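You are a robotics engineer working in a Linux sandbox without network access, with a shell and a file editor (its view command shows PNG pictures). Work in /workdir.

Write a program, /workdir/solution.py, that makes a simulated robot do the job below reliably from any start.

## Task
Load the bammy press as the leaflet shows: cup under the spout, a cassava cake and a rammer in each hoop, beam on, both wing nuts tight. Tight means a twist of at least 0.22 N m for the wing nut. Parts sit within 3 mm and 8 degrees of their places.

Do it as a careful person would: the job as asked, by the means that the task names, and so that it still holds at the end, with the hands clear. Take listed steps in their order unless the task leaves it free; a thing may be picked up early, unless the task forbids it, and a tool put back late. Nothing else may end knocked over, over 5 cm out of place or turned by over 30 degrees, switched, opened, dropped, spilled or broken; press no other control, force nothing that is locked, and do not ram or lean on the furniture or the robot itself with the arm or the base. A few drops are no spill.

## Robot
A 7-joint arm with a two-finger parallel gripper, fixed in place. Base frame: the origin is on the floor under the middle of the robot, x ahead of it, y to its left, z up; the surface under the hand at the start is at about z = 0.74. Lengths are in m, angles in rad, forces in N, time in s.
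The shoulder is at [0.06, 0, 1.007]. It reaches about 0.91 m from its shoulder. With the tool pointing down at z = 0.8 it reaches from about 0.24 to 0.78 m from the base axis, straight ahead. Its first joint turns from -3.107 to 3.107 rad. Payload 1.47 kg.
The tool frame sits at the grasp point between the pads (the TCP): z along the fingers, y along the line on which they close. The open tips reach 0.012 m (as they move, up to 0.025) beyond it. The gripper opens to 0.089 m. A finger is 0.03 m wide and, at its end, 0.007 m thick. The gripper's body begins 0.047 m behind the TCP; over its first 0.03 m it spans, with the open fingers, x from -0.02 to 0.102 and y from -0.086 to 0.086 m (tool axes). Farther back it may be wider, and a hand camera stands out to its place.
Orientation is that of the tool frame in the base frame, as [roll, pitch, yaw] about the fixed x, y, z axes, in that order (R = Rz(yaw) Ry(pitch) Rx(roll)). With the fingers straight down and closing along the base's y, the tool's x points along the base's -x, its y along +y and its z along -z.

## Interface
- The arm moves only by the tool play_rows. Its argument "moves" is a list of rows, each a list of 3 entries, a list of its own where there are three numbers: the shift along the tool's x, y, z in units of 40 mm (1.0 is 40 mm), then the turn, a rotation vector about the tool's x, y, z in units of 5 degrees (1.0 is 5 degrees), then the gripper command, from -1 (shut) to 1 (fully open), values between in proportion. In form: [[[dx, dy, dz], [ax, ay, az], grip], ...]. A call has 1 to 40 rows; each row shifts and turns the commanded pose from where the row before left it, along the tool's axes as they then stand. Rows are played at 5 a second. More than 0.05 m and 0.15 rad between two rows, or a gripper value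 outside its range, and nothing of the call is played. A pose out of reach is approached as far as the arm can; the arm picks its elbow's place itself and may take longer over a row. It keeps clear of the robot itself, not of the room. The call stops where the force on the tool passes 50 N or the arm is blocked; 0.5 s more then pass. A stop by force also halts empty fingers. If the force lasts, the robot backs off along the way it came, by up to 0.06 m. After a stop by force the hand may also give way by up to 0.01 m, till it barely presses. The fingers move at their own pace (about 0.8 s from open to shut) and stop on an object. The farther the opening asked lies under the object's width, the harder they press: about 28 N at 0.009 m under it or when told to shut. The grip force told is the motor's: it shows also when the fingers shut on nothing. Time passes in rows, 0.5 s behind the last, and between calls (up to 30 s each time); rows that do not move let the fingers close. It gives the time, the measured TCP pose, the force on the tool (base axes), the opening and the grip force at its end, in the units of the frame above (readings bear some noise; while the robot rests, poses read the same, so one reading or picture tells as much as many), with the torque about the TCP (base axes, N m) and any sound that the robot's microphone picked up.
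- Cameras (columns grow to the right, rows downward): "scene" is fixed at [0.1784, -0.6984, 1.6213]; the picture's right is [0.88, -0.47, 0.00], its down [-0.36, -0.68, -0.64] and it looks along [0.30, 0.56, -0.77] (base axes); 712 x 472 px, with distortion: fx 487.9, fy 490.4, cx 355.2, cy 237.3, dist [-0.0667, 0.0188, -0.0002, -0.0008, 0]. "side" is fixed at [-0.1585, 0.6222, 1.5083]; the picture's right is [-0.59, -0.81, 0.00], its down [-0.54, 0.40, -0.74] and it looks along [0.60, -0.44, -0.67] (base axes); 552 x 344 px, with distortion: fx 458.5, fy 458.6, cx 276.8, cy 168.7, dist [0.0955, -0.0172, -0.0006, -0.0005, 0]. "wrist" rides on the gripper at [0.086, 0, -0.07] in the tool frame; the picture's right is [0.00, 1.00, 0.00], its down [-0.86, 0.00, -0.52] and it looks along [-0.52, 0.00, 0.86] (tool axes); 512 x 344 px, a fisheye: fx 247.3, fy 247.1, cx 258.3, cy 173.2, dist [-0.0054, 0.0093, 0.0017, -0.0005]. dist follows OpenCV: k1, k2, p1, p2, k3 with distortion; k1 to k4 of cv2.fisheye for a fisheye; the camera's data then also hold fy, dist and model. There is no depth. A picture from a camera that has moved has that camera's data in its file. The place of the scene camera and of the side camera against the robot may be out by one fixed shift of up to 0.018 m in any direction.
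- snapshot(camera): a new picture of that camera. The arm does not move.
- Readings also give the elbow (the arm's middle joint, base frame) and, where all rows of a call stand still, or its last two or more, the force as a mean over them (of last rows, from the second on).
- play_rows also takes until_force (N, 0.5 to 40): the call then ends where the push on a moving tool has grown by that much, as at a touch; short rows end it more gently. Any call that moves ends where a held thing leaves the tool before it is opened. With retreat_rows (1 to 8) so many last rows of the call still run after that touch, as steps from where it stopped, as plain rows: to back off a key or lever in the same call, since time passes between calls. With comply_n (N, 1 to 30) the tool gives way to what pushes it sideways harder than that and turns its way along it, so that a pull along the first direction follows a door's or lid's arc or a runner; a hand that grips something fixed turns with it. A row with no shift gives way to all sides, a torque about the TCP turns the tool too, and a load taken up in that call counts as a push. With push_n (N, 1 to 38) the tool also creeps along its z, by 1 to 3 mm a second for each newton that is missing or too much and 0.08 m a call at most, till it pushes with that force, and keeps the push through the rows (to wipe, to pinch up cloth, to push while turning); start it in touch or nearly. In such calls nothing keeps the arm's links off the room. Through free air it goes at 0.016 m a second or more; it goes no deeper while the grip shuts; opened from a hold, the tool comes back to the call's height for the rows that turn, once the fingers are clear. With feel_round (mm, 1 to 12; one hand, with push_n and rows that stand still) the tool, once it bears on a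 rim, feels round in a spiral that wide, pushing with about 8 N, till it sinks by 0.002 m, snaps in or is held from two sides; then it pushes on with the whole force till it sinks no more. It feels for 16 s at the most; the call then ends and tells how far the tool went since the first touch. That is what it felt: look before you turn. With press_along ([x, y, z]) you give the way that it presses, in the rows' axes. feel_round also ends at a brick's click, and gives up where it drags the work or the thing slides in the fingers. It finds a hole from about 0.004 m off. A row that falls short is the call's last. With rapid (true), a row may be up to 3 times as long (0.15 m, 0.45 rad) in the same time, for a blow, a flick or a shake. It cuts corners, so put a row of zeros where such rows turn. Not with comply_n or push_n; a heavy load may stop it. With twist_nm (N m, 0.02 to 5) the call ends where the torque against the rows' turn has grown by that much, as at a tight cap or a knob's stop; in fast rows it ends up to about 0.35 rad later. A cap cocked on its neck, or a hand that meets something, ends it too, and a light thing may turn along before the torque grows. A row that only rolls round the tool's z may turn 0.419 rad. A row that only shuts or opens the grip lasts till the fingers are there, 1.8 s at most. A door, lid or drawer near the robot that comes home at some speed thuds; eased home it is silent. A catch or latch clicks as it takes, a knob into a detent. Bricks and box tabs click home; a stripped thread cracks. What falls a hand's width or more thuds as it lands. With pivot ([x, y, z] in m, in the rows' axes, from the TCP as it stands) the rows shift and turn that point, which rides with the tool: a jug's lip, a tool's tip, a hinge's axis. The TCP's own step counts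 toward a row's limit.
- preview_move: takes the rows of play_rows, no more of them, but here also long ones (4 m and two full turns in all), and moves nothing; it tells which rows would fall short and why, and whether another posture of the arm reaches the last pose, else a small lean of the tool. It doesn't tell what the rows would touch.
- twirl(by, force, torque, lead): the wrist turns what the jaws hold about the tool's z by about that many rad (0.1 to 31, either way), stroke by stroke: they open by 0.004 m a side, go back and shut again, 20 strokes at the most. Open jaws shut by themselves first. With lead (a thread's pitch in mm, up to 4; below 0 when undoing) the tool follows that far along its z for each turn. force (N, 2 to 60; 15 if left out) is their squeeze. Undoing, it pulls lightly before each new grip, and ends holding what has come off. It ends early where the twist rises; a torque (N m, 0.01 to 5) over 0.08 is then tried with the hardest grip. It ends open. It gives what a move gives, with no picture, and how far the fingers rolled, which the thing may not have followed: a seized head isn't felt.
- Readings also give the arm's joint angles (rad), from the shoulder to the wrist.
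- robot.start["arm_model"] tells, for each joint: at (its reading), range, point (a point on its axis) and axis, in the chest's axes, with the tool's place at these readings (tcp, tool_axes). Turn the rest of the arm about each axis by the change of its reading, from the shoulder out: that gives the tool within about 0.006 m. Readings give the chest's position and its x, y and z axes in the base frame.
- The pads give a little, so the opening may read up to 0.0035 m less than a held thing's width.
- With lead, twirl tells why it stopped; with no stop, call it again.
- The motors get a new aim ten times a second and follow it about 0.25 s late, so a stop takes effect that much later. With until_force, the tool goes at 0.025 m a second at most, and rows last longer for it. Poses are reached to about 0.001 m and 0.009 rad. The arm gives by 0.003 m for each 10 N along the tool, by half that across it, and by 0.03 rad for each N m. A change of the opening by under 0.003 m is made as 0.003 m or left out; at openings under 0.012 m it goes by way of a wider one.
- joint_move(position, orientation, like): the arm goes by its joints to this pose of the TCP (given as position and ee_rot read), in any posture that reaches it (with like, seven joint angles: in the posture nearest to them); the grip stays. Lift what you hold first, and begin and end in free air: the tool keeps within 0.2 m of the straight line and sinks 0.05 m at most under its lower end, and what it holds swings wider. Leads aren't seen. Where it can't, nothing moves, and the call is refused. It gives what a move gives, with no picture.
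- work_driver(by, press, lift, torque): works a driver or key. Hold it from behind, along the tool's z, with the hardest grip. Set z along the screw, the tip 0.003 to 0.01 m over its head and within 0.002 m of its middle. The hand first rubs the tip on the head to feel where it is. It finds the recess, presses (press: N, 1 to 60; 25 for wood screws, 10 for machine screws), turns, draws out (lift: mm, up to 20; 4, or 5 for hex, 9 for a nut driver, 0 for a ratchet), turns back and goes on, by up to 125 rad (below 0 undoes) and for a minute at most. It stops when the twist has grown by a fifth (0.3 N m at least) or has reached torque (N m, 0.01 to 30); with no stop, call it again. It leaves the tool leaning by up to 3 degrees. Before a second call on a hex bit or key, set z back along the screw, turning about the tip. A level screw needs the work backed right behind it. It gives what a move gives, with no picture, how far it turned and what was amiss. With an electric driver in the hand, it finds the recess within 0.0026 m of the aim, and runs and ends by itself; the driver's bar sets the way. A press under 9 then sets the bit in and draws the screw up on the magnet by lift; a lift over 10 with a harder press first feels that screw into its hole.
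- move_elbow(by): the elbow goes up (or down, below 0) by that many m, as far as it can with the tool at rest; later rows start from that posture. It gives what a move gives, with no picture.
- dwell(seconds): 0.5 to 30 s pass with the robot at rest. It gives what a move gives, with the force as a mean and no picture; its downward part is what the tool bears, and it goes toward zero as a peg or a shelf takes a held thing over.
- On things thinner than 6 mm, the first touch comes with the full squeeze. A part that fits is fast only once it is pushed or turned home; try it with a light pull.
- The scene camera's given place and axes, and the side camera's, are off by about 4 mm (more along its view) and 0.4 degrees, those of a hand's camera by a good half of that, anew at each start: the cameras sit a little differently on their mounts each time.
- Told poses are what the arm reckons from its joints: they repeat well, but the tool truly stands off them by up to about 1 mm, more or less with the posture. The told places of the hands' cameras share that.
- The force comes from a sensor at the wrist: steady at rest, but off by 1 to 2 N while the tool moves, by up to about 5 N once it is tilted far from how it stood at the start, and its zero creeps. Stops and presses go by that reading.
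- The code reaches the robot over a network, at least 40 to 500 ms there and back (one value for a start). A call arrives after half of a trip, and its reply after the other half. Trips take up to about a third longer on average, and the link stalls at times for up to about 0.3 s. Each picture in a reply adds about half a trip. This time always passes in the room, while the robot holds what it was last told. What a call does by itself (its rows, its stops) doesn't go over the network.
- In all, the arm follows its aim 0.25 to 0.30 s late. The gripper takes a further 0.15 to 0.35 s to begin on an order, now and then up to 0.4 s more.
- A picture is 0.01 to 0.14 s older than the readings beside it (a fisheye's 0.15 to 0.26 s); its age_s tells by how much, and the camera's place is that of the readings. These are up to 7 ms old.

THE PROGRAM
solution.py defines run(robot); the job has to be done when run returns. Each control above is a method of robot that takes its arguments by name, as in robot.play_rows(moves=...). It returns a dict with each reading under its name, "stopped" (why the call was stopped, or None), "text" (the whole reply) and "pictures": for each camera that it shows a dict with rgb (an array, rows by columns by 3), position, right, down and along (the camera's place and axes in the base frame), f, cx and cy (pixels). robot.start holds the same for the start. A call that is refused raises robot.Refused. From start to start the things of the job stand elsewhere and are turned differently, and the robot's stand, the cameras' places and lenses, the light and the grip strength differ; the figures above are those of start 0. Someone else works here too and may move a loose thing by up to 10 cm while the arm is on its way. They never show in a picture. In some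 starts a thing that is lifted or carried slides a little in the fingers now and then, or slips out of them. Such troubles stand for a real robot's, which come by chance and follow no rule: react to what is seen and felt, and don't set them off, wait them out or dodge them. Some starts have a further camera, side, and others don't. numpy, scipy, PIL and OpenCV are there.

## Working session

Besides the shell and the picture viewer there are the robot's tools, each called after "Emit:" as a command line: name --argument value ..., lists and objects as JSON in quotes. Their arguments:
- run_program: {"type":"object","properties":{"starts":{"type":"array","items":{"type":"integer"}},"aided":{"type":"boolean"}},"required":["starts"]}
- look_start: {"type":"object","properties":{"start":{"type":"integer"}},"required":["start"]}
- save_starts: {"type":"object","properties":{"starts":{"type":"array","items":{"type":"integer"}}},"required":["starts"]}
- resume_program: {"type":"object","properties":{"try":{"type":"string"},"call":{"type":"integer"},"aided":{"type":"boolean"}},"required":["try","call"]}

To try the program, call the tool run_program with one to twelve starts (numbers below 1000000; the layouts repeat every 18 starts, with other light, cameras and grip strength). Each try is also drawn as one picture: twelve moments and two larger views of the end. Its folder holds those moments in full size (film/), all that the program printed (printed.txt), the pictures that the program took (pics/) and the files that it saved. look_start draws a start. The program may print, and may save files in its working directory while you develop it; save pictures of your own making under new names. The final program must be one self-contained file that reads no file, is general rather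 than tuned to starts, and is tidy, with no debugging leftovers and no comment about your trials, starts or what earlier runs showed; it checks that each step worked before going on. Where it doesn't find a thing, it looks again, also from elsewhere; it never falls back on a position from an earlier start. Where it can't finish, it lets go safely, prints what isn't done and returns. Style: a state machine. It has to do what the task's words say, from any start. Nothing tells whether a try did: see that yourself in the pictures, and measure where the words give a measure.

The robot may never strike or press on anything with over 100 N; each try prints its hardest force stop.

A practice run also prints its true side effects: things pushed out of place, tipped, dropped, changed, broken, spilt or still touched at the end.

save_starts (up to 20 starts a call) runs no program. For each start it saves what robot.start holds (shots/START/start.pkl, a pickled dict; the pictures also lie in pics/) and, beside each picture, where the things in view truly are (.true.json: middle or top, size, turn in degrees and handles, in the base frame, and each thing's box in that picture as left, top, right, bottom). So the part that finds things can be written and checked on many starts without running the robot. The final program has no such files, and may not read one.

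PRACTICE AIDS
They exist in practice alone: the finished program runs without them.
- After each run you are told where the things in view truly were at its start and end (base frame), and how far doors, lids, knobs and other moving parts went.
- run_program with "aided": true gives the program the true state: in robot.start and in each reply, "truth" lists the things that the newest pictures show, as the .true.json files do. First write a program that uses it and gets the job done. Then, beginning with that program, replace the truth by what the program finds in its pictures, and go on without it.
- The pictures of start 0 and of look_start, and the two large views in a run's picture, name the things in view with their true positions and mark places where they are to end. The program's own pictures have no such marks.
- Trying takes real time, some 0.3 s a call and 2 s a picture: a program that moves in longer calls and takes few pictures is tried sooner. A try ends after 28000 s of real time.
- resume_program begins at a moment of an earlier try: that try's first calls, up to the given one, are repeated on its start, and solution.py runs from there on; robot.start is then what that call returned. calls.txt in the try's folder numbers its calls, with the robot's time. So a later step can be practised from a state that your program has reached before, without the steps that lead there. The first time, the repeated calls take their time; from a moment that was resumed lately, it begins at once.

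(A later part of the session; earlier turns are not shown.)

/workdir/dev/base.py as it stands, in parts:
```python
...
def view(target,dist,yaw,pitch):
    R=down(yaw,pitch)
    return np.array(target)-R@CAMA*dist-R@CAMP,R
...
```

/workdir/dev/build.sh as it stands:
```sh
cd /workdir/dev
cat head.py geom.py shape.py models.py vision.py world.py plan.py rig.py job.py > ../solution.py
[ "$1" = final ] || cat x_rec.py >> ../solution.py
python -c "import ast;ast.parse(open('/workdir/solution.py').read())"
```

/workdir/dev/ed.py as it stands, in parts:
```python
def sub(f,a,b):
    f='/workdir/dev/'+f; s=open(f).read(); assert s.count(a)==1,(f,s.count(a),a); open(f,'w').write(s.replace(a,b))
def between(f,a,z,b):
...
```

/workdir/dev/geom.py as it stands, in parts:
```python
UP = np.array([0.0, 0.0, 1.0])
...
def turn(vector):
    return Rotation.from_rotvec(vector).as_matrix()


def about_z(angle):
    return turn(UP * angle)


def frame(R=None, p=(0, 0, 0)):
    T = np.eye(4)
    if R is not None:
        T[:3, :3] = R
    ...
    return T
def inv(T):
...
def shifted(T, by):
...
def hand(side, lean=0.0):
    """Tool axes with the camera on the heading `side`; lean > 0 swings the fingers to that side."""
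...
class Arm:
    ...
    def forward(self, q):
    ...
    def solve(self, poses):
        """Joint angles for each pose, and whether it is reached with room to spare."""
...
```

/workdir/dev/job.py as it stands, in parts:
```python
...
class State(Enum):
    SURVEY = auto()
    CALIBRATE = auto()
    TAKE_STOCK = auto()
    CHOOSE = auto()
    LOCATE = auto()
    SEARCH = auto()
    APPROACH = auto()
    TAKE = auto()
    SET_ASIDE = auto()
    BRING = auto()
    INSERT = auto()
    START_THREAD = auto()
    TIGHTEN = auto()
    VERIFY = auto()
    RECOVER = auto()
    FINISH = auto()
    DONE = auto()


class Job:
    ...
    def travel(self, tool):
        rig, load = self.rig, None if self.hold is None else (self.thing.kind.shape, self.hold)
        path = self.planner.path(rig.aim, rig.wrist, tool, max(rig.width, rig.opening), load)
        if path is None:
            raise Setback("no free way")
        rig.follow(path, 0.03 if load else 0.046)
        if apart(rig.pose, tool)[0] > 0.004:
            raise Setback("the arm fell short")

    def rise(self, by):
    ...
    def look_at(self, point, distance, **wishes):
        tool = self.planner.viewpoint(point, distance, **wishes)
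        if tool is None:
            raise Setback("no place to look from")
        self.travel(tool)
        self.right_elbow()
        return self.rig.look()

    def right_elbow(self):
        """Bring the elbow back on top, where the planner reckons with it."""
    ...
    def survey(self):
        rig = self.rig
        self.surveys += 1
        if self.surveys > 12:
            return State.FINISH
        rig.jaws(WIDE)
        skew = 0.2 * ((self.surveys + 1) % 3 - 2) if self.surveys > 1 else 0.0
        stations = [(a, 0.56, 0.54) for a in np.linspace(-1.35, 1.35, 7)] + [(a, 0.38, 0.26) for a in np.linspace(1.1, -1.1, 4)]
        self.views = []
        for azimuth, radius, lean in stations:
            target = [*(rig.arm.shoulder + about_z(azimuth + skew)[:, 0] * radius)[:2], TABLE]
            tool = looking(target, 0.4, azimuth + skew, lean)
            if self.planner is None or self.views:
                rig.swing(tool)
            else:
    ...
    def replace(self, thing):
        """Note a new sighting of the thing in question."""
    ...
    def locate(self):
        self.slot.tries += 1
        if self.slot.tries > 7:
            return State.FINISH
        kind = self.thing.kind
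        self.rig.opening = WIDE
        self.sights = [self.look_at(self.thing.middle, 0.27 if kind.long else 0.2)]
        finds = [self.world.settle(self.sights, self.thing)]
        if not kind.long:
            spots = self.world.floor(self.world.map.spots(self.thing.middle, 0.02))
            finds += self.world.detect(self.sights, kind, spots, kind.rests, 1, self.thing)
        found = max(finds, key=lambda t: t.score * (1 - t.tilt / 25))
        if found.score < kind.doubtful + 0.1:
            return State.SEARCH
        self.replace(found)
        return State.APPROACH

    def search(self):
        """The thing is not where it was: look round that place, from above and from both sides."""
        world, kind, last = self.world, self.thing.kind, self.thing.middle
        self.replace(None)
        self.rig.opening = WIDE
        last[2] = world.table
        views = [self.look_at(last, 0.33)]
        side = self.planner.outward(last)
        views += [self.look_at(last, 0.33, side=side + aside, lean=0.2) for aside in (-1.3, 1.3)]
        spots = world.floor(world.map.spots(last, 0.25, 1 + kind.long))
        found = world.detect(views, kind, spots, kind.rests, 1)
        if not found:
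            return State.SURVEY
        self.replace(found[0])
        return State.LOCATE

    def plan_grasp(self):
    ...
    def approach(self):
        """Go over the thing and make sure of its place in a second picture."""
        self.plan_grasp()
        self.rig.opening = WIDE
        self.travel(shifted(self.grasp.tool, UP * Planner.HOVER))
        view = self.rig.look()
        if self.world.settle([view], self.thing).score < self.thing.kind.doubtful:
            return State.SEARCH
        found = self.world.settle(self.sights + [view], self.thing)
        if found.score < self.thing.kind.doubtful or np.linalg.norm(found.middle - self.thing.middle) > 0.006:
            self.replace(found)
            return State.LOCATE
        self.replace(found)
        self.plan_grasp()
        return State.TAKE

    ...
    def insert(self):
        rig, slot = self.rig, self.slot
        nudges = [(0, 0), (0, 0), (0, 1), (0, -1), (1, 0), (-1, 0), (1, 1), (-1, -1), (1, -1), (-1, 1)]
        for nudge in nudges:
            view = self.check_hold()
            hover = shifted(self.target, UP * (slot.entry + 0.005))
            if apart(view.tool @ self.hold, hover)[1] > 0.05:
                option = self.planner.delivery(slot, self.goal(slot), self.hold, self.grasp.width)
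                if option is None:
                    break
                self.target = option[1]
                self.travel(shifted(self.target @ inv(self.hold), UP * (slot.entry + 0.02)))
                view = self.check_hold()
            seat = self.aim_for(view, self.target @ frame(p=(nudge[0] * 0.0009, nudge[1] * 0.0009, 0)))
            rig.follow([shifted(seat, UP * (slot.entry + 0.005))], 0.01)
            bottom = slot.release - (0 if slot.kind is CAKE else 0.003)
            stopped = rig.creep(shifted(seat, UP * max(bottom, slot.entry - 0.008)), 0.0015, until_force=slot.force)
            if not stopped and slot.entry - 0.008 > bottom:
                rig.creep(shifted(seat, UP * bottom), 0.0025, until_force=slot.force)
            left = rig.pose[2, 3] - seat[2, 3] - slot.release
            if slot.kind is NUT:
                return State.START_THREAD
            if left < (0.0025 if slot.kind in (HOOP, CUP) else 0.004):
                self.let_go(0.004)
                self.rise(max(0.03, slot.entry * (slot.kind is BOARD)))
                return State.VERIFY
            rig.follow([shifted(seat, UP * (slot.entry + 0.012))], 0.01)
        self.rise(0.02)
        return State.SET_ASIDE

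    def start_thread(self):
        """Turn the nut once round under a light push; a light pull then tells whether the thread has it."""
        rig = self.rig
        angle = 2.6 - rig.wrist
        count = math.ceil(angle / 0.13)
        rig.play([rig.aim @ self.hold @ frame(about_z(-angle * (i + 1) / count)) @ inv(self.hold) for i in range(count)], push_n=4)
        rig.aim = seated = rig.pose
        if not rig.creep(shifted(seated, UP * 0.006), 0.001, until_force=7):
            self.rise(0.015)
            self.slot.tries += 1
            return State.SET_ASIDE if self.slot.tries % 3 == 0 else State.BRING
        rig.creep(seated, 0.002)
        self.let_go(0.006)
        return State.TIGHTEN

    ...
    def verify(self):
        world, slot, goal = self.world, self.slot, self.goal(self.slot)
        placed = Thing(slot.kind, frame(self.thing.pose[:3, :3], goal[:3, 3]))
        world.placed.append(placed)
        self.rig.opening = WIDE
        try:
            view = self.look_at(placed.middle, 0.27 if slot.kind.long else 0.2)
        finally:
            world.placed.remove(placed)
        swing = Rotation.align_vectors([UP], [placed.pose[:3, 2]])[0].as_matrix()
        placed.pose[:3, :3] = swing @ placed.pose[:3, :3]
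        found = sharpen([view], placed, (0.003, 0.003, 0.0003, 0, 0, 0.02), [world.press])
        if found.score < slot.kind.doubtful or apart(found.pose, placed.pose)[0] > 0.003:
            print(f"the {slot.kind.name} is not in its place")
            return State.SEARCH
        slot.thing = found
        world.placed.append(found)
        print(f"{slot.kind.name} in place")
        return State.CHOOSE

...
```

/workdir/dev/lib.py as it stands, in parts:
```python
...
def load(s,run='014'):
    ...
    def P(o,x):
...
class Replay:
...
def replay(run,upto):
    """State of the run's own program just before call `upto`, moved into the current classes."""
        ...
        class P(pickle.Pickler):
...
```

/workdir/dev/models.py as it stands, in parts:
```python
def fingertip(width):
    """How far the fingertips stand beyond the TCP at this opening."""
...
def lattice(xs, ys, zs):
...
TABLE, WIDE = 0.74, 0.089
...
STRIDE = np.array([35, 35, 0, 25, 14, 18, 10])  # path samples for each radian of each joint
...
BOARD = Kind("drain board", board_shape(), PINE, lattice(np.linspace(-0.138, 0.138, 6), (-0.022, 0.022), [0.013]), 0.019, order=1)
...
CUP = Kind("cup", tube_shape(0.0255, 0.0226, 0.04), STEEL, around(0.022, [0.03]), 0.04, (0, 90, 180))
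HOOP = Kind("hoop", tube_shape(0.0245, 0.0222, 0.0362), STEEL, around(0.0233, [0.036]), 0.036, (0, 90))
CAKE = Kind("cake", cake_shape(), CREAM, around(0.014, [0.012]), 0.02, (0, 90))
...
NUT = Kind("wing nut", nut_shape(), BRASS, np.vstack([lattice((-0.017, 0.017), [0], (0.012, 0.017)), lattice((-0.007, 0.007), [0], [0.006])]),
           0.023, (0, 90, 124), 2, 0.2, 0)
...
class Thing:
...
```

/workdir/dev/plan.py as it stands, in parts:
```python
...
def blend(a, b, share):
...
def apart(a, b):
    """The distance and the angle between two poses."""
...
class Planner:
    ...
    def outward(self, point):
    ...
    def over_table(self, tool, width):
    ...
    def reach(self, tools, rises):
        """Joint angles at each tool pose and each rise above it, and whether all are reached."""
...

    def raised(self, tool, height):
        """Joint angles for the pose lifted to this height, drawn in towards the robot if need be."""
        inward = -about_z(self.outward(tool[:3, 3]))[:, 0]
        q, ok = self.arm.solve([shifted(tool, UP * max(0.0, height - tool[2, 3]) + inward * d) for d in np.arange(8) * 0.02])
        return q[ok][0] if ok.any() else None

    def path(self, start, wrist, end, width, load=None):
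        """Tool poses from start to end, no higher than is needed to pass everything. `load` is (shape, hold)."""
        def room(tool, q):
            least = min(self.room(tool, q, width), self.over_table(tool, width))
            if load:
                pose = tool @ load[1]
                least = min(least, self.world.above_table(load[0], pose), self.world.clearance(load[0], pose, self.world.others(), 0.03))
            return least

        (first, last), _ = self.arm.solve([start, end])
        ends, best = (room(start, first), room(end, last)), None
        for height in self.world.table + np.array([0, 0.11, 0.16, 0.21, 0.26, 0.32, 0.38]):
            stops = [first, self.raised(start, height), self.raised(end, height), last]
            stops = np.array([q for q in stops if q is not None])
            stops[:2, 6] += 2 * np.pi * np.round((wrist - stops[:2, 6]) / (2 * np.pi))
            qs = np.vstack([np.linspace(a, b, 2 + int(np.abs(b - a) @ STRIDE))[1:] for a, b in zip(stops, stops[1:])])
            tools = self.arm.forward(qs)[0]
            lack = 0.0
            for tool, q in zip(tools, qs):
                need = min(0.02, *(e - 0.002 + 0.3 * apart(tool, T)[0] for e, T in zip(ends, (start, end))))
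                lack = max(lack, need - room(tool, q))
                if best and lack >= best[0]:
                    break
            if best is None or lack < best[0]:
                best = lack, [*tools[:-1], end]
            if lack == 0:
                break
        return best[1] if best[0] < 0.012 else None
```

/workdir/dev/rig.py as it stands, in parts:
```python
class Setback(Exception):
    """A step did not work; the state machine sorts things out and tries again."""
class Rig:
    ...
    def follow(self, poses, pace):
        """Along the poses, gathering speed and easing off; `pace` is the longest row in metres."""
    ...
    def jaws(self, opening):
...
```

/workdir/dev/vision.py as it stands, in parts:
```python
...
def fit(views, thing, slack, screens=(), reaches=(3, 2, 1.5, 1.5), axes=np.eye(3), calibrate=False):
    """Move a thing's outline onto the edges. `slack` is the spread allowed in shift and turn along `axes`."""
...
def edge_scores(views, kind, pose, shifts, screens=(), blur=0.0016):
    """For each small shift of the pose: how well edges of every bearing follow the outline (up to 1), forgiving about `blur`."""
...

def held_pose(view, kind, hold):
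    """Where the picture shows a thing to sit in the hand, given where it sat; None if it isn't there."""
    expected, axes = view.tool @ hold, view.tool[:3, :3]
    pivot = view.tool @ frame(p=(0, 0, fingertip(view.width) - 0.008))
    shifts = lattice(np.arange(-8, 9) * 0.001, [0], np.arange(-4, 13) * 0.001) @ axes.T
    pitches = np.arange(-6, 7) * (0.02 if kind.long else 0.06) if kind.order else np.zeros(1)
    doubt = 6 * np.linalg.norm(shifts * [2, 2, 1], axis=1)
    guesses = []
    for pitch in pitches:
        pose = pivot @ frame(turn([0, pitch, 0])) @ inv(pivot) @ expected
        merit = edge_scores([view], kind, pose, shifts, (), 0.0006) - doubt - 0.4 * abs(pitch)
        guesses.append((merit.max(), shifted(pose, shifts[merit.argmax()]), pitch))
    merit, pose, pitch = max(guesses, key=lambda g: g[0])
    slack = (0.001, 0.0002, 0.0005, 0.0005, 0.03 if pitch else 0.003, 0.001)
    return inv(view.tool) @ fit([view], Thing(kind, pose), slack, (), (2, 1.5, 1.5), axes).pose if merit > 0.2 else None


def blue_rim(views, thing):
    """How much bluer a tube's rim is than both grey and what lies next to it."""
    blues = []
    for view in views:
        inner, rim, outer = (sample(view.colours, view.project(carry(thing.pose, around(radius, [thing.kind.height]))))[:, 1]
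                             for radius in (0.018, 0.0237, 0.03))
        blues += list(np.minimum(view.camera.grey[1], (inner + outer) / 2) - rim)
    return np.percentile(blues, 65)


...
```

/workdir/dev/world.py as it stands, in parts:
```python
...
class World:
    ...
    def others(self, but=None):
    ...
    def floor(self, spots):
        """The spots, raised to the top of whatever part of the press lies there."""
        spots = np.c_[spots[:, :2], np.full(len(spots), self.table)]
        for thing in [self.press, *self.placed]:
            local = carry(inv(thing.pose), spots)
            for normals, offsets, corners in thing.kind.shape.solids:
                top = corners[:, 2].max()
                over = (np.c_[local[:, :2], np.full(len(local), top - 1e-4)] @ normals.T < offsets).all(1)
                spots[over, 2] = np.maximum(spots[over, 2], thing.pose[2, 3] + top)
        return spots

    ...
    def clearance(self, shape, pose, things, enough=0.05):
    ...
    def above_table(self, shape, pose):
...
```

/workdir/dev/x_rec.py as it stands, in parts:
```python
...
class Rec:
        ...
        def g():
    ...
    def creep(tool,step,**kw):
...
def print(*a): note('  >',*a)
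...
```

```bash
cd /workdir/dev; python - <<'E'
from ed import *
between('vision.py','def held_pose(','def blue_rim(','''def held_pose(view, kind, hold):
    """Where the picture shows a thing to sit in the hand, given where it sat; None if it isn't there.

    Round things are squashed a little by the jaws, so their size tells nothing: they are only followed downward."""
    expected, axes = view.tool @ hold, view.tool[:3, :3]
    pivot = view.tool @ frame(p=(0, 0, fingertip(view.width) - 0.008))
    slides = lattice(np.arange(-8, 9) * 0.001 if kind.order else [0], [0], np.arange(-4, 15) * 0.001)
    shifts = slides[:, :1] * axes[:, 0] - slides[:, 2:] * UP
    doubt = 6 * np.linalg.norm(slides * [2, 0, 1], axis=1)
    guesses = []
    for pitch in np.arange(-6, 7) * (0.02 if kind.long else 0.06) if kind.order else [0]:
        pose = pivot @ frame(turn([0, pitch, 0])) @ inv(pivot) @ expected
        merit = edge_scores([view], kind, pose, shifts, (), 0.0008) - doubt - 0.4 * abs(pitch)
        guesses.append((merit.max(), shifted(pose, shifts[merit.argmax()]), pitch))
    merit, pose, pitch = max(guesses, key=lambda g: g[0])
    slack = (0.001, 0.0002, 0.0005, 0.0005, 0.03 if pitch else 0.003, 0.001) if kind.order else (0.0002, 0, 0.0001, 0, 0, 0)
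    return inv(view.tool) @ fit([view], Thing(kind, pose), slack, (), (2, 1.5, 1.5), axes).pose if merit > 0.12 else None


''')
between('plan.py','    def raised(self',None,'''    def raised(self, tool, height):
        """The pose lifted to this height, drawn in towards the robot if need be; unchanged if that is out of reach."""
        inward = -about_z(self.outward(tool[:3, 3]))[:, 0]
        tools = [shifted(tool, UP * max(0.0, height - tool[2, 3]) + inward * d) for d in np.arange(8) * 0.02]
        ok = self.arm.solve(tools)[1]
        return tools[ok.argmax()] if ok.any() else tool

    def path(self, start, wrist, end, width, load=None):
        """Tool poses up, across and down again, no higher than is needed to pass everything. `load` is (shape, hold)."""
        def room(tool, q):
            least = min(self.room(tool, q, width), self.over_table(tool, width))
            if load:
                pose = tool @ load[1]
                least = min(least, self.world.above_table(load[0], pose), self.world.clearance(load[0], pose, self.world.others(), 0.03))
            return least

        def straight(a, b):
            tools = [blend(a, b, share) for share in np.linspace(0, 1, 2 + int(apart(a, b)[0] / 0.02))]
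            return tools, self.arm.solve(tools)[0]

        ends, best = [room(T, q) - 0.002 for T, q in zip((start, end), self.arm.solve([start, end])[0])], None
        for height in self.world.table + np.array([0, 0.11, 0.16, 0.21, 0.26, 0.32, 0.38]):
            up, down = straight(start, self.raised(start, height)), straight(self.raised(end, height), end)
            a, b = up[1][-1].copy(), down[1][0]
            a[6] += 2 * np.pi * np.round((wrist - a[6]) / (2 * np.pi))
            qs = np.linspace(a, b, 3 + int(np.abs(b - a) @ STRIDE))[1:-1]
            across = list(self.arm.forward(qs)[0])
            needs = [min(e + 0.3 * apart(tool, T)[0] for e, T in zip(ends, (start, end))) for tool in across]
            needs = np.minimum(needs + [ends[0]] * len(up[0]) + [ends[1]] * len(down[0]), 0.02)
            lack = 0.0
            for tool, q, need in zip(across + up[0] + down[0], [*qs, *up[1], *down[1]], needs):
                lack = max(lack, (need - room(tool, q)) / max(0.002, 0.7 * need))
                if best and lack >= best[0]:
                    break
            if best is None or lack < best[0]:
                best = lack, up[0][1:] + across + down[0]
            if lack == 0:
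                break
        return best[1] if best[0] < 1 else None
''')
sub('world.py','for thing in [self.press, *self.placed]:','for thing in [self.press] + [t for t in self.placed if t.kind not in (CUP, HOOP)]:')
sub('job.py','''        if apart(rig.pose, tool)[0] > 0.004:
            raise Setback("the arm fell short")
''','''        if apart(rig.pose, tool)[0] > 0.003:
            rig.follow([tool], 0.02)
        if apart(rig.pose, tool)[0] > 0.02:
            raise Setback("the arm fell short")
''')
sub('job.py','''        if found.score < kind.doubtful + 0.1:
            return State.SEARCH
        self.replace(found)
        return State.APPROACH
''','''        if found.score < kind.doubtful + 0.05:
            return State.SEARCH
        self.replace(found)
        for slot in self.slots:
            if slot.kind is kind and slot.thing is None and self.sits_in(slot):
                self.slot = slot
                self.replace(None)
                return {CAKE: State.LEVEL, NUT: State.TIGHTEN}.get(kind, State.VERIFY)
        return State.APPROACH

    def sits_in(self, slot):
        """Whether the thing in question is in this slot already; a cake in its hoop or a nut on its rod counts at any height."""
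        thing, goal = self.thing, self.goal(slot)
        aside, above = np.linalg.norm((thing.middle - goal[:3, 3])[:2]), thing.pose[2, 3] - goal[2, 3]
        if thing.kind is CAKE:
            return aside < 0.012
        if thing.kind is NUT:
            return aside < 0.004 and thing.tilt < 0.25
        return aside < 0.0025 and abs(above) < 0.002 and thing.tilt < 0.06
''')
sub('job.py','    START_THREAD = auto()\n','    LEVEL = auto()\n    START_THREAD = auto()\n')
sub('job.py','''(slot.kind is BOARD)))
                return State.VERIFY''','''(slot.kind is BOARD)))
                return State.LEVEL if slot.kind is CAKE else State.VERIFY''')
sub('job.py','    def start_thread(self):','''    def level(self):
        """Reach into the hoop with shut fingers, to just above a flat cake; pat a cocked one down from all sides."""
        rig, goal = self.rig, self.goal(self.slot)
        depth = CAKE.height + 0.002 + fingertip(0.0)
        side = self.planner.outward(goal[:3, 3])
        rig.jaws(0.0)
        for attempt in range(9):
            swung, aside = ((0, 0.007), (0, -0.007), (np.pi / 2, 0.007), (np.pi / 2, -0.007))[attempt // 2 % 4] if attempt % 2 else (0, 0)
            low = frame(hand(side + swung), goal[:3, 3] + UP * depth) @ frame(p=(0, aside, 0))
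            self.travel(shifted(low, UP * 0.035))
            cocked = rig.creep(low, 0.001 if attempt else 0.0015, until_force=3.5)
            rig.follow([shifted(low, UP * 0.035)], 0.02)
            if not cocked and not aside:
                self.thing = Thing(CAKE, goal)
                return State.VERIFY
        raise Setback("the cake does not lie flat")

    def start_thread(self):''')
sub('job.py','''        kind = self.thing.kind
        self.rig.opening = WIDE
        self.sights''','''        kind = self.thing.kind
        self.sights''')
sub('job.py','''        self.replace(None)
        self.rig.opening = WIDE
''','''        self.replace(None)
''')
sub('job.py','''        world.placed.append(placed)
        self.rig.opening = WIDE
''','''        world.placed.append(placed)
''')
sub('job.py','''        self.travel(tool)
        self.right_elbow()
''','''        self.travel(tool)
        self.right_elbow()
        if self.rig.opening < WIDE:
            self.rig.jaws(WIDE)
''')
sub('job.py','''        self.plan_grasp()
        self.rig.opening = WIDE
''','''        self.plan_grasp()
''')
sub('job.py','''        rig.jaws(WIDE)
        skew''','''        skew''')
sub('job.py','''            else:
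                self.travel(tool)
            self.views''','''            else:
                self.travel(tool)
            if rig.opening < WIDE:
                rig.jaws(WIDE)
            self.views''')
E
python x_held.py 015_start0 016_start2 | awk 'NR%2==0'
cat > x_t.py <<'E'
from lib import *
job,log,pics=replay('016_start1',88); P=job.planner; rig=job.rig
end=shifted(job.target@inv(job.hold),UP*(job.slot.entry+0.02)); load=(job.thing.kind.shape,job.hold)
t=time.time(); p=P.path(rig.aim,rig.wrist,end,0.05,load); print(time.time()-t,len(p),max(T[2,3] for T in p))
E
python x_t.py
```

```text
32 cup 0.69  | -0.0  0.0   0 | -0.0  0.0   0 | -0.0  0.0   0 | -0.0  0.0   0 |  1.9 -2.0   0 | -4.0  4.0   0
39 cup 0.53  | -0.0  0.0   0 | -0.0  0.0   0 | -0.0  0.0   0 | -0.0  0.0   0 |  2.1 -1.0   0 | -4.2  1.0   0
53 hoop 0.67  | -0.0  0.0   0 | -0.0  0.0   0 | -0.0  0.0   0 | -0.0  0.0   0 |  1.7 -2.0   0 | -3.3  4.0   0
118 hoop 0.60  |  0.2  1.1   0 |  0.2  1.1   0 |  0.2  1.1   0 |  0.2  1.1   0 |  1.9 -1.0   0 | -3.9  4.0   0
123 hoop 0.54  |  0.0 -0.0   0 |  0.0 -0.0   0 |  0.0 -0.0   0 |  0.0 -0.0   0 |  1.7 -1.9   0 | -3.3  3.9   0
128 hoop 0.63  | -0.0  0.0   0 | -0.0  0.0   0 | -0.0  0.0   0 | -0.4  0.9   0 |  1.8 -1.1   0 | -4.0  5.0   0
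132 hoop 0.58  |  0.0 -0.0   0 |  0.0 -0.0   0 |  0.0 -0.0   0 |  0.0 -0.0   0 |  1.8 -2.0   0 | -4.1  6.0   0
136 hoop 0.60  | -0.4  0.9   0 | -0.4  0.9   0 | -0.4  0.9   0 | -0.2  2.0   0 |  1.8 -2.0   0 | -4.0  5.0   0
141 cake 0.34  |  0.0  0.0   0 |  0.0  0.0   0 |  0.0  0.0   0 |  0.0  0.0   0 |  1.9 -2.0   0 | -4.0  5.0   0
26 cup 0.65  |  0.0 -0.0   0 |  0.0 -0.0   0 |  0.0 -0.0   0 |  0.0 -0.0   0 |  1.8 -2.0   0 | -4.0  1.0   0
31 oard 0.77  |  0.1 -0.4   0 |  0.2 -0.5   0 |  0.1 -0.4   0 |  0.1 -0.4   0 |  0.1 -0.4   0 |  0.2 -0.5   0
36 hoop 0.53  |  0.0  0.0   0 |  0.0  0.0   0 |  0.0  0.0   0 |  0.0  0.0   0 |  1.8 -1.1   0 | -4.0  5.0   0
41 hoop 0.56  | -0.0  0.0   0 |  0.3 -0.9   0 |  0.3 -0.9   0 |  0.3 -0.9   0 |  1.8 -2.0   0 | -4.1  4.9   0
46 hoop 0.61  |  0.0 -0.0   0 |  0.0 -0.0   0 |  0.3 -0.9   0 |  0.3 -0.9   0 |  1.9 -2.0   0 | -4.0  5.0   0
51 cake 0.23  |  0.1 -1.0   0 |  0.1 -1.0   0 |  0.1 -1.0   0 |  0.1 -1.0   0 |  1.9 -2.0   0 | -4.0  5.0   0
104 cake 0.38  |  0.0  0.0   0 |  0.0  0.0   0 |  0.0  0.0   0 |  0.0  0.0   0 |  1.9 -2.0   0 | -4.0  4.0   0
109 cake 0.36  |  0.4 -0.9   0 |  0.8 -1.9   0 |  0.8 -1.9   0 |  0.8 -1.9   0 |  0.9  2.8   0 | -4.7  1.9   0
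0.3759348392486572 65 1.0003599666759726
```

```bash
cd /workdir/dev; sh build.sh; wc -l *.py ../solution.py; ls ../runs
```

```text
    20 base.py
    19 cam0.py
     4 ed.py
    94 geom.py
    10 head.py
   484 job.py
   100 kin.py
   107 lib.py
   140 models.py
   250 plan.py
    98 rig.py
    92 shape.py
   269 vision.py
   133 world.py
    28 x_col.py
    19 x_cons.py
    20 x_det.py
    62 x_dims.py
     7 x_hand.py
    44 x_harness.py
    16 x_held.py
     1 x_model0.py
    11 x_nut.py
    11 x_nut2.py
     9 x_ortho.py
    14 x_parts.py
    45 x_parts2.py
    21 x_press.py
    70 x_rec.py
     9 x_s15.py
    14 x_slide.py
    15 x_stock.py
     4 x_t.py
  1640 ../solution.py
  3880 total
002_start1
003_start0
004_start0
005_start0
006_start0
007_start0
008_start0
009_start0
010_start0
011_start0
012_start0
013_start0
014_start0
014_start1
014_start2
014_start3
014_start4
014_start5
014_start6
014_start7
014_start8
015_start0
016_start1
016_start2
```

```bash
cd /workdir/dev; cat job.py
```

```text
@dataclass(eq=False)
class Slot:
    """A place in the press. Heights are those of the thing above where it is to end."""
    kind: Kind
    base: "Slot | None"
    at: tuple
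    entry: float          # here it first could touch
    release: float = 0.0  # here the hand lets go
    force: float = 5.0    # a push of so many newtons ends the way down
    thing: "Thing | None" = None
    tries: int = 0


def slots_in_order():
    board = Slot(BOARD, None, (0, 0, BED_TOP), ROD_TOP - BED_TOP, force=8)
    hoops = [Slot(HOOP, board, (x, 0, BOARD_TOP - BED_TOP), 0.005) for x in SEATS]
    cakes = [Slot(CAKE, hoop, (0, 0, 0), HOOP.height, 0.028, 2) for hoop in hoops]
    rammers = [Slot(RAMMER, hoop, (0, 0, CAKE.height), HOOP.height - CAKE.height, force=2.5) for hoop in hoops]
    beam = Slot(BEAM, None, (0, 0, POST_TOP), ROD_TOP - POST_TOP, force=8)
    seat = POST_TOP + BEAM.height
    nuts = [Slot(NUT, None, (x, 0, seat), ROD_TOP - seat, ROD_TOP - seat - 0.002, 3) for x in (-ROD_X, ROD_X)]
    return [Slot(CUP, None, (0, RING_Y, PLATE_TOP), 0.007), board, *hoops, *cakes, *rammers, beam, *nuts]


class State(Enum):
    SURVEY = auto()
    CALIBRATE = auto()
    TAKE_STOCK = auto()
    CHOOSE = auto()
    LOCATE = auto()
    SEARCH = auto()
    APPROACH = auto()
    TAKE = auto()
    SET_ASIDE = auto()
    BRING = auto()
    INSERT = auto()
    LEVEL = auto()
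    START_THREAD = auto()
    TIGHTEN = auto()
    VERIFY = auto()
    RECOVER = auto()
    FINISH = auto()
    DONE = auto()


class Job:
    def __init__(self, robot):
        self.robot, self.rig = robot, Rig(robot)
        self.slots = slots_in_order()
        self.world = self.planner = None
        self.views = []       # the latest survey
        self.sights = []      # close pictures of the thing in question
        self.slot = self.thing = self.grasp = self.hold = self.target = None
        self.direct = False
        self.surveys = 0

    def run(self):
        state = State.SURVEY
        while state is not State.DONE:
            try:
                state = getattr(self, state.name.lower())()
            except (Setback, self.robot.Refused) as trouble:
                print(f"{state.name.lower()}: {trouble}")
                state = {State.RECOVER: State.FINISH, State.FINISH: State.DONE}.get(state, State.RECOVER)

    # Moving and looking

    def travel(self, tool):
        rig, load = self.rig, None if self.hold is None else (self.thing.kind.shape, self.hold)
        path = self.planner.path(rig.aim, rig.wrist, tool, max(rig.width, rig.opening), load)
        if path is None:
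            raise Setback("no free way")
        rig.follow(path, 0.03 if load else 0.046)
        if apart(rig.pose, tool)[0] > 0.003:
            rig.follow([tool], 0.02)
        if apart(rig.pose, tool)[0] > 0.02:
            raise Setback("the arm fell short")

    def rise(self, by):
        self.rig.follow([shifted(self.rig.aim, UP * by)], 0.02)

    def look_at(self, point, distance, **wishes):
        tool = self.planner.viewpoint(point, distance, **wishes)
        if tool is None:
            raise Setback("no place to look from")
        self.travel(tool)
        self.right_elbow()
        if self.rig.opening < WIDE:
            self.rig.jaws(WIDE)
        return self.rig.look()

    def right_elbow(self):
        """Bring the elbow back on top, where the planner reckons with it."""
        rig = self.rig
        now = np.array(rig.reading["joint angles"])
        if abs(now[2]) > 0.25:
            qs = np.linspace(now, rig.arm.solve(rig.aim)[0][0], 12)
            if all(min(self.planner.room(tool, q, WIDE), self.planner.over_table(tool, WIDE)) > 0.02
                   for tool, q in zip(rig.arm.forward(qs)[0], qs)):
                rig.swing(rig.aim)

    def goal(self, slot):
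        base = self.world.press if slot.base is None else slot.base.thing
        return frame(self.world.press.pose[:3, :3], carry(base.pose, slot.at))

    def holding(self):
        reading, width = self.rig.reading, self.grasp.width
        if self.thing.kind is CAKE:
            return reading["finger_force"] > 0.8
        return abs(reading["width"] - width) < 0.004 and reading["finger_force"] > 8

    def check_hold(self):
        view = self.rig.look()
        hold = held_pose(view, self.thing.kind, self.hold) if self.holding() else None
        if hold is None:
            raise Setback(f"the {self.thing.kind.name} is not in the hand as it should be")
        self.hold = hold
        return view

    def let_go(self, margin):
        """Open the hand and note where the thing should now be."""
        self.thing = Thing(self.thing.kind, self.rig.pose @ self.hold)
        self.rig.jaws(min(WIDE, self.grasp.width + 2 * margin))
        self.hold = None

    # States

    def survey(self):
        rig = self.rig
        self.surveys += 1
        if self.surveys > 12:
            return State.FINISH
        skew = 0.2 * ((self.surveys + 1) % 3 - 2) if self.surveys > 1 else 0.0
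        stations = [(a, 0.56, 0.54) for a in np.linspace(-1.35, 1.35, 7)] + [(a, 0.38, 0.26) for a in np.linspace(1.1, -1.1, 4)]
        self.views = []
        for azimuth, radius, lean in stations:
            target = [*(rig.arm.shoulder + about_z(azimuth + skew)[:, 0] * radius)[:2], TABLE]
            tool = looking(target, 0.4, azimuth + skew, lean)
            if self.planner is None or self.views:
                rig.swing(tool)
            else:
                self.travel(tool)
            if rig.opening < WIDE:
                rig.jaws(WIDE)
            self.views.append(rig.look())
        if self.planner is not None:
            return State.TAKE_STOCK
        table_map = TableMap(self.views, TABLE)
        rig.camera.grey = table_map.grey
        finds = [sharpen(best_views(self.views, t.middle, (), 4) or self.views, t, FLAT)
                 for t in sweep(self.views, PRESS, table_map.spots(step=2), rest_turns(PRESS, [0]))]
        press = max(finds, key=lambda t: t.score, default=None)
        if press is None or press.score < PRESS.doubtful:
            return State.SURVEY
        self.world = World(table_map, press)
        self.world.leaflet = self.find_leaflet()
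        self.planner = Planner(rig.arm, self.world)
        return State.CALIBRATE

    def find_leaflet(self):
        """The leaflet stands behind the press and faces the same way."""
        press = self.world.press
        shifts = lattice(np.arange(-0.15, 0.15, 0.004), np.arange(-0.09, 0.09, 0.004), [0]) @ press.pose[:3, :3].T
        guesses = []
        for angle in np.arange(-8, 9) * 0.02:
            pose = press.pose @ frame(about_z(angle), (0, 0.17, 0))
            scores = edge_scores(best_views(self.views, pose[:3, 3], [press]), LEAFLET, pose, shifts, [press], 0.003)
            guesses.append((scores.max(), shifted(pose, shifts[scores.argmax()])))
        return Thing(LEAFLET, *max(guesses, key=lambda g: g[0])[::-1])

    def calibrate(self):
        """Pictures of the press from all round tell where it stands and how the camera sits on the hand."""
        world, views = self.world, []
        front = heading(world.press.pose[:3, 1])
        for x, side, lean in ((0.1, 2.3, 0), (0.1, 1.2, 0.45), (0.08, 0, 0.75), (0, 0, 0), (-0.08, 0, 0.75), (-0.1, -1.2, 0.45), (-0.1, -2.3, 0)):
            target = carry(world.press.pose, (x, -0.02, 0.07))
            views.append(self.look_at(target, 0.24, side=front + side, lean=lean, slack=(0, 0.3, -0.3)))
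        world.press = fit(views, world.press, (0.01, 0.01, 0.002, 0, 0, 0.03), (), (10, 8, 6, 4, 3, 2, 1.5, 1.5), calibrate=True)
        if world.press.score < PRESS.doubtful:
            self.world = self.planner = None
            return State.SURVEY
        self.views += views
        return State.TAKE_STOCK

    def missing(self, kind):
        wanted = sum(slot.kind is kind and slot.thing is None for slot in self.slots)
        return wanted - sum(thing.kind is kind for thing in self.world.loose)

    def take_stock(self):
        world = self.world
        world.loose = []
        for toppled in (False, True):
            for kind in (BOARD, BEAM, CAKE, RAMMER, NUT, CUP, HOOP):
                if self.missing(kind) > 0:
                    spots = world.floor(world.map.spots(step=1 + kind.long))
                    spots = spots if toppled else spots[spots[:, 2] < world.table + 0.001]
                    tilts = kind.rests if toppled or kind is NUT else [0]
                    world.loose += world.detect(self.views, kind, spots, tilts, self.missing(kind))
        world.map.vouch([thing for thing in world.others() if thing.score > 0.4])
        return State.CHOOSE

    def choose(self):
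        self.slot = next((slot for slot in self.slots if slot.thing is None), None)
        if self.slot is None:
            return State.FINISH
        things = [thing for thing in self.world.loose if thing.kind is self.slot.kind]
        if not things:
            return State.SURVEY
        self.thing = min(things, key=lambda t: t.tilt + np.linalg.norm(t.middle - self.world.press.middle))
        return State.LOCATE

    def replace(self, thing):
        """Note a new sighting of the thing in question."""
        self.world.loose = [t for t in self.world.loose if t is not self.thing] + [thing] * (thing is not None)
        self.thing = thing or self.thing

    def locate(self):
        self.slot.tries += 1
        if self.slot.tries > 7:
            return State.FINISH
        kind = self.thing.kind
        self.sights = [self.look_at(self.thing.middle, 0.27 if kind.long else 0.2)]
        finds = [self.world.settle(self.sights, self.thing)]
        if not kind.long:
            spots = self.world.floor(self.world.map.spots(self.thing.middle, 0.02))
            finds += self.world.detect(self.sights, kind, spots, kind.rests, 1, self.thing)
        found = max(finds, key=lambda t: t.score * (1 - t.tilt / 25))
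        if found.score < kind.doubtful + 0.05:
            return State.SEARCH
        self.replace(found)
        for slot in self.slots:
            if slot.kind is kind and slot.thing is None and self.sits_in(slot):
                self.slot = slot
                self.replace(None)
                return {CAKE: State.LEVEL, NUT: State.TIGHTEN}.get(kind, State.VERIFY)
        return State.APPROACH

    def sits_in(self, slot):
        """Whether the thing in question is in this slot already; a cake in its hoop or a nut on its rod counts at any height."""
        thing, goal = self.thing, self.goal(slot)
        aside, above = np.linalg.norm((thing.middle - goal[:3, 3])[:2]), thing.pose[2, 3] - goal[2, 3]
        if thing.kind is CAKE:
            return aside < 0.012
        if thing.kind is NUT:
            return aside < 0.004 and thing.tilt < 0.25
        return aside < 0.0025 and abs(above) < 0.002 and thing.tilt < 0.06

    def search(self):
        """The thing is not where it was: look round that place, from above and from both sides."""
        world, kind, last = self.world, self.thing.kind, self.thing.middle
        self.replace(None)
        last[2] = world.table
        views = [self.look_at(last, 0.33)]
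        side = self.planner.outward(last)
        views += [self.look_at(last, 0.33, side=side + aside, lean=0.2) for aside in (-1.3, 1.3)]
        spots = world.floor(world.map.spots(last, 0.25, 1 + kind.long))
        found = world.detect(views, kind, spots, kind.rests, 1)
        if not found:
            return State.SURVEY
        self.replace(found[0])
        return State.LOCATE

    def plan_grasp(self):
        grasps = self.planner.grasps(self.thing)
        self.grasp = self.planner.direct(self.thing, grasps, self.slot, self.goal(self.slot))
        self.direct = self.grasp is not None
        self.grasp = self.grasp or self.planner.staging(self.thing, grasps)
        if self.grasp is None:
            raise Setback(f"no way to take the {self.thing.kind.name}")

    def approach(self):
        """Go over the thing and make sure of its place in a second picture."""
        self.plan_grasp()
        self.travel(shifted(self.grasp.tool, UP * Planner.HOVER))
        view = self.rig.look()
        if self.world.settle([view], self.thing).score < self.thing.kind.doubtful:
            return State.SEARCH
        found = self.world.settle(self.sights + [view], self.thing)
        if found.score < self.thing.kind.doubtful or np.linalg.norm(found.middle - self.thing.middle) > 0.006:
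            self.replace(found)
            return State.LOCATE
        self.replace(found)
        self.plan_grasp()
        return State.TAKE

    def take(self):
        rig, grasp, kind = self.rig, self.grasp, self.thing.kind
        if apart(rig.aim, shifted(grasp.tool, UP * Planner.HOVER))[1] > 0.2:
            self.travel(shifted(grasp.tool, UP * Planner.HOVER))
        rig.jaws(grasp.opening)
        rig.follow([shifted(grasp.tool, UP * Planner.HOVER)], 0.02)
        if rig.creep(grasp.tool, 0.004, until_force=4) and rig.pose[2, 3] > grasp.tool[2, 3] + 0.005:
            raise Setback("the fingers met something on the way down")
        self.hold = inv(rig.pose) @ self.thing.pose
        self.hold[1, 3] = grasp.hold[1, 3]
        if kind is CAKE:
            for squeeze in (0.005, 0.008):
                rig.jaws(grasp.width - squeeze)
                if rig.reading["finger_force"] > 2.6:
                    break
        else:
            rig.jaws(0.0)
        if not self.holding():
            raise Setback(f"the fingers missed the {kind.name}")
        self.replace(None)
        self.rise(Planner.HOVER)
        self.check_hold()
        return State.BRING if self.direct else State.SET_ASIDE

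    def set_aside(self):
        """Stand the held thing on a free place, as upright as the hand can."""
        planner, rig = self.planner, self.rig
        for _, lean in planner.outcomes(self.thing.kind, self.hold):
            tool = planner.set_down(self.thing, self.hold, self.grasp.width, lean)
            if tool is not None:
                break
        else:
            raise Setback("no free place to set it down")
        self.travel(shifted(tool, UP * 0.03))
        rig.follow([shifted(tool, UP * 0.012)], 0.02)
        rig.creep(tool, 0.002, until_force=3)
        self.let_go(0.008)
        self.rise(Planner.HOVER)
        tilt = min(self.thing.kind.rests, key=lambda t: abs(np.radians(t) - self.thing.tilt))
        swing = np.cross(UP, self.thing.pose[:3, 2])
        R = turn(swing / (np.linalg.norm(swing) + 1e-12) * (np.radians(tilt) - self.thing.tilt)) @ self.thing.pose[:3, :3]
        self.replace(Thing(self.thing.kind, resting(self.thing.kind, R, [*self.thing.middle[:2], self.world.table])))
        return State.LOCATE

    def bring(self):
        option = self.planner.delivery(self.slot, self.goal(self.slot), self.hold, self.grasp.width)
        if option is None:
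            return State.SET_ASIDE
        self.target = option[1]
        self.travel(shifted(self.target @ inv(self.hold), UP * (self.slot.entry + 0.02)))
        return State.INSERT

    def aim_for(self, view, pose):
        """The aim that brings the held thing to this pose, allowing for how the arm missed its last aim."""
        return pose @ inv(self.hold) @ inv(blend(self.rig.aim, view.tool, 0.6)) @ self.rig.aim

    def insert(self):
        rig, slot = self.rig, self.slot
        nudges = [(0, 0), (0, 0), (0, 1), (0, -1), (1, 0), (-1, 0), (1, 1), (-1, -1), (1, -1), (-1, 1)]
        for nudge in nudges:
            view = self.check_hold()
            hover = shifted(self.target, UP * (slot.entry + 0.005))
            if apart(view.tool @ self.hold, hover)[1] > 0.05:
                option = self.planner.delivery(slot, self.goal(slot), self.hold, self.grasp.width)
                if option is None:
                    break
                self.target = option[1]
                self.travel(shifted(self.target @ inv(self.hold), UP * (slot.entry + 0.02)))
                view = self.check_hold()
            seat = self.aim_for(view, self.target @ frame(p=(nudge[0] * 0.0009, nudge[1] * 0.0009, 0)))
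            rig.follow([shifted(seat, UP * (slot.entry + 0.005))], 0.01)
            bottom = slot.release - (0 if slot.kind is CAKE else 0.003)
            stopped = rig.creep(shifted(seat, UP * max(bottom, slot.entry - 0.008)), 0.0015, until_force=slot.force)
            if not stopped and slot.entry - 0.008 > bottom:
                rig.creep(shifted(seat, UP * bottom), 0.0025, until_force=slot.force)
            left = rig.pose[2, 3] - seat[2, 3] - slot.release
            if slot.kind is NUT:
                return State.START_THREAD
            if left < (0.0025 if slot.kind in (HOOP, CUP) else 0.004):
                self.let_go(0.004)
                self.rise(max(0.03, slot.entry * (slot.kind is BOARD)))
                return State.LEVEL if slot.kind is CAKE else State.VERIFY
            rig.follow([shifted(seat, UP * (slot.entry + 0.012))], 0.01)
        self.rise(0.02)
        return State.SET_ASIDE

    def level(self):
        """Reach into the hoop with shut fingers, to just above a flat cake; pat a cocked one down from all sides."""
        rig, goal = self.rig, self.goal(self.slot)
        depth = CAKE.height + 0.002 + fingertip(0.0)
        side = self.planner.outward(goal[:3, 3])
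        rig.jaws(0.0)
        for attempt in range(9):
            swung, aside = ((0, 0.007), (0, -0.007), (np.pi / 2, 0.007), (np.pi / 2, -0.007))[attempt // 2 % 4] if attempt % 2 else (0, 0)
            low = frame(hand(side + swung), goal[:3, 3] + UP * depth) @ frame(p=(0, aside, 0))
            self.travel(shifted(low, UP * 0.035))
            cocked = rig.creep(low, 0.001 if attempt else 0.0015, until_force=3.5)
            rig.follow([shifted(low, UP * 0.035)], 0.02)
            if not cocked and not aside:
                self.thing = Thing(CAKE, goal)
                return State.VERIFY
        raise Setback("the cake does not lie flat")

    def start_thread(self):
        """Turn the nut once round under a light push; a light pull then tells whether the thread has it."""
        rig = self.rig
        angle = 2.6 - rig.wrist
        count = math.ceil(angle / 0.13)
        rig.play([rig.aim @ self.hold @ frame(about_z(-angle * (i + 1) / count)) @ inv(self.hold) for i in range(count)], push_n=4)
        rig.aim = seated = rig.pose
        if not rig.creep(shifted(seated, UP * 0.006), 0.001, until_force=7):
            self.rise(0.015)
            self.slot.tries += 1
            return State.SET_ASIDE if self.slot.tries % 3 == 0 else State.BRING
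        rig.creep(seated, 0.002)
        self.let_go(0.006)
        return State.TIGHTEN

    def tighten(self):
        """Half-turn strokes by the flats of the wings until the twist rises, then small steps to a firm twist."""
        rig, goal = self.rig, self.goal(self.slot)
        wings, height = heading(self.thing.pose[:3, 0]), self.thing.pose[2, 3] - goal[2, 3]
        outward = self.planner.outward(goal[:3, 3])
        for _ in range(30):
            wrist = (outward - wings + 2.8) % np.pi - 2.8
            rig.roll(wrist - (outward - heading(rig.aim[:3, 0]) + np.pi) % (2 * np.pi) + np.pi, 0.4)
            rig.aim = rig.pose
            start = frame(hand(outward - wrist), goal[:3, 3] + UP * (max(height, 0) + 0.0135 + fingertip(0.0044)))
            rig.creep(start, 0.004)
            idle = rig.wait()["torque"][2]
            rig.jaws(0.0)
            if not 0.002 < rig.width < 0.008:
                raise Setback("the wings are not between the fingers")
            angle = 1.5 - wrist
            sink = PITCH * angle / (2 * np.pi)
            if rig.creep(shifted(start, -UP * sink) @ frame(about_z(angle / 2)), 1, twist_nm=0.13) or \
                    rig.creep(shifted(start, -UP * sink) @ frame(about_z(angle)), 1, twist_nm=0.13):
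                twists = [0.0]
                while len(twists) < 16 and min(twists[-2:]) < FIRM_TWIST:
                    rig.roll(0.04, 0.1)
                    twists.append(rig.reading["torque"][2] - idle)
                if min(twists[-2:]) >= FIRM_TWIST:
                    print(f"wing nut turned to {twists[-1]:.2f} N m")
                    self.thing = Thing(NUT, frame(about_z(heading(rig.pose[:3, 0])), goal[:3, 3]))
                    rig.jaws(0.056)
                    self.rise(0.04)
                    return State.VERIFY
            wings, height = heading(rig.pose[:3, 0]), height - sink
            rig.jaws(0.056)
        raise Setback("the wing nut does not come tight")

    def verify(self):
        world, slot, goal = self.world, self.slot, self.goal(self.slot)
        placed = Thing(slot.kind, frame(self.thing.pose[:3, :3], goal[:3, 3]))
        world.placed.append(placed)
        try:
            view = self.look_at(placed.middle, 0.27 if slot.kind.long else 0.2)
        finally:
            world.placed.remove(placed)
        swing = Rotation.align_vectors([UP], [placed.pose[:3, 2]])[0].as_matrix()
        placed.pose[:3, :3] = swing @ placed.pose[:3, :3]
        found = sharpen([view], placed, (0.003, 0.003, 0.0003, 0, 0, 0.02), [world.press])
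        if found.score < slot.kind.doubtful or apart(found.pose, placed.pose)[0] > 0.003:
            print(f"the {slot.kind.name} is not in its place")
            return State.SEARCH
        slot.thing = found
        world.placed.append(found)
        print(f"{slot.kind.name} in place")
        return State.CHOOSE

    def recover(self):
        """After a setback: free the hand, rise, and look for the thing again."""
        rig = self.rig
        if self.planner is None or self.slot is None:
            return State.SURVEY
        self.slot.tries += 1
        if self.slot.tries > 14:
            return State.FINISH
        rig.wait()
        rig.aim = rig.pose
        if self.hold is not None:
            if self.holding() and not any(t is self.thing for t in self.world.loose):
                return State.SET_ASIDE
            self.let_go(0.008)
        self.rise(max(0.0, min(0.06, self.world.table + 0.2 - rig.aim[2, 3])))
        return State.SEARCH

    def finish(self):
        undone = [slot.kind.name for slot in self.slots if slot.thing is None]
        print("not done: " + ", ".join(undone) if undone else "the press is loaded")
        if self.planner is not None:
            self.look_at(self.world.press.middle, 0.35, lean=0.8)
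        return State.DONE


def run(robot):
    Job(robot).run()
```

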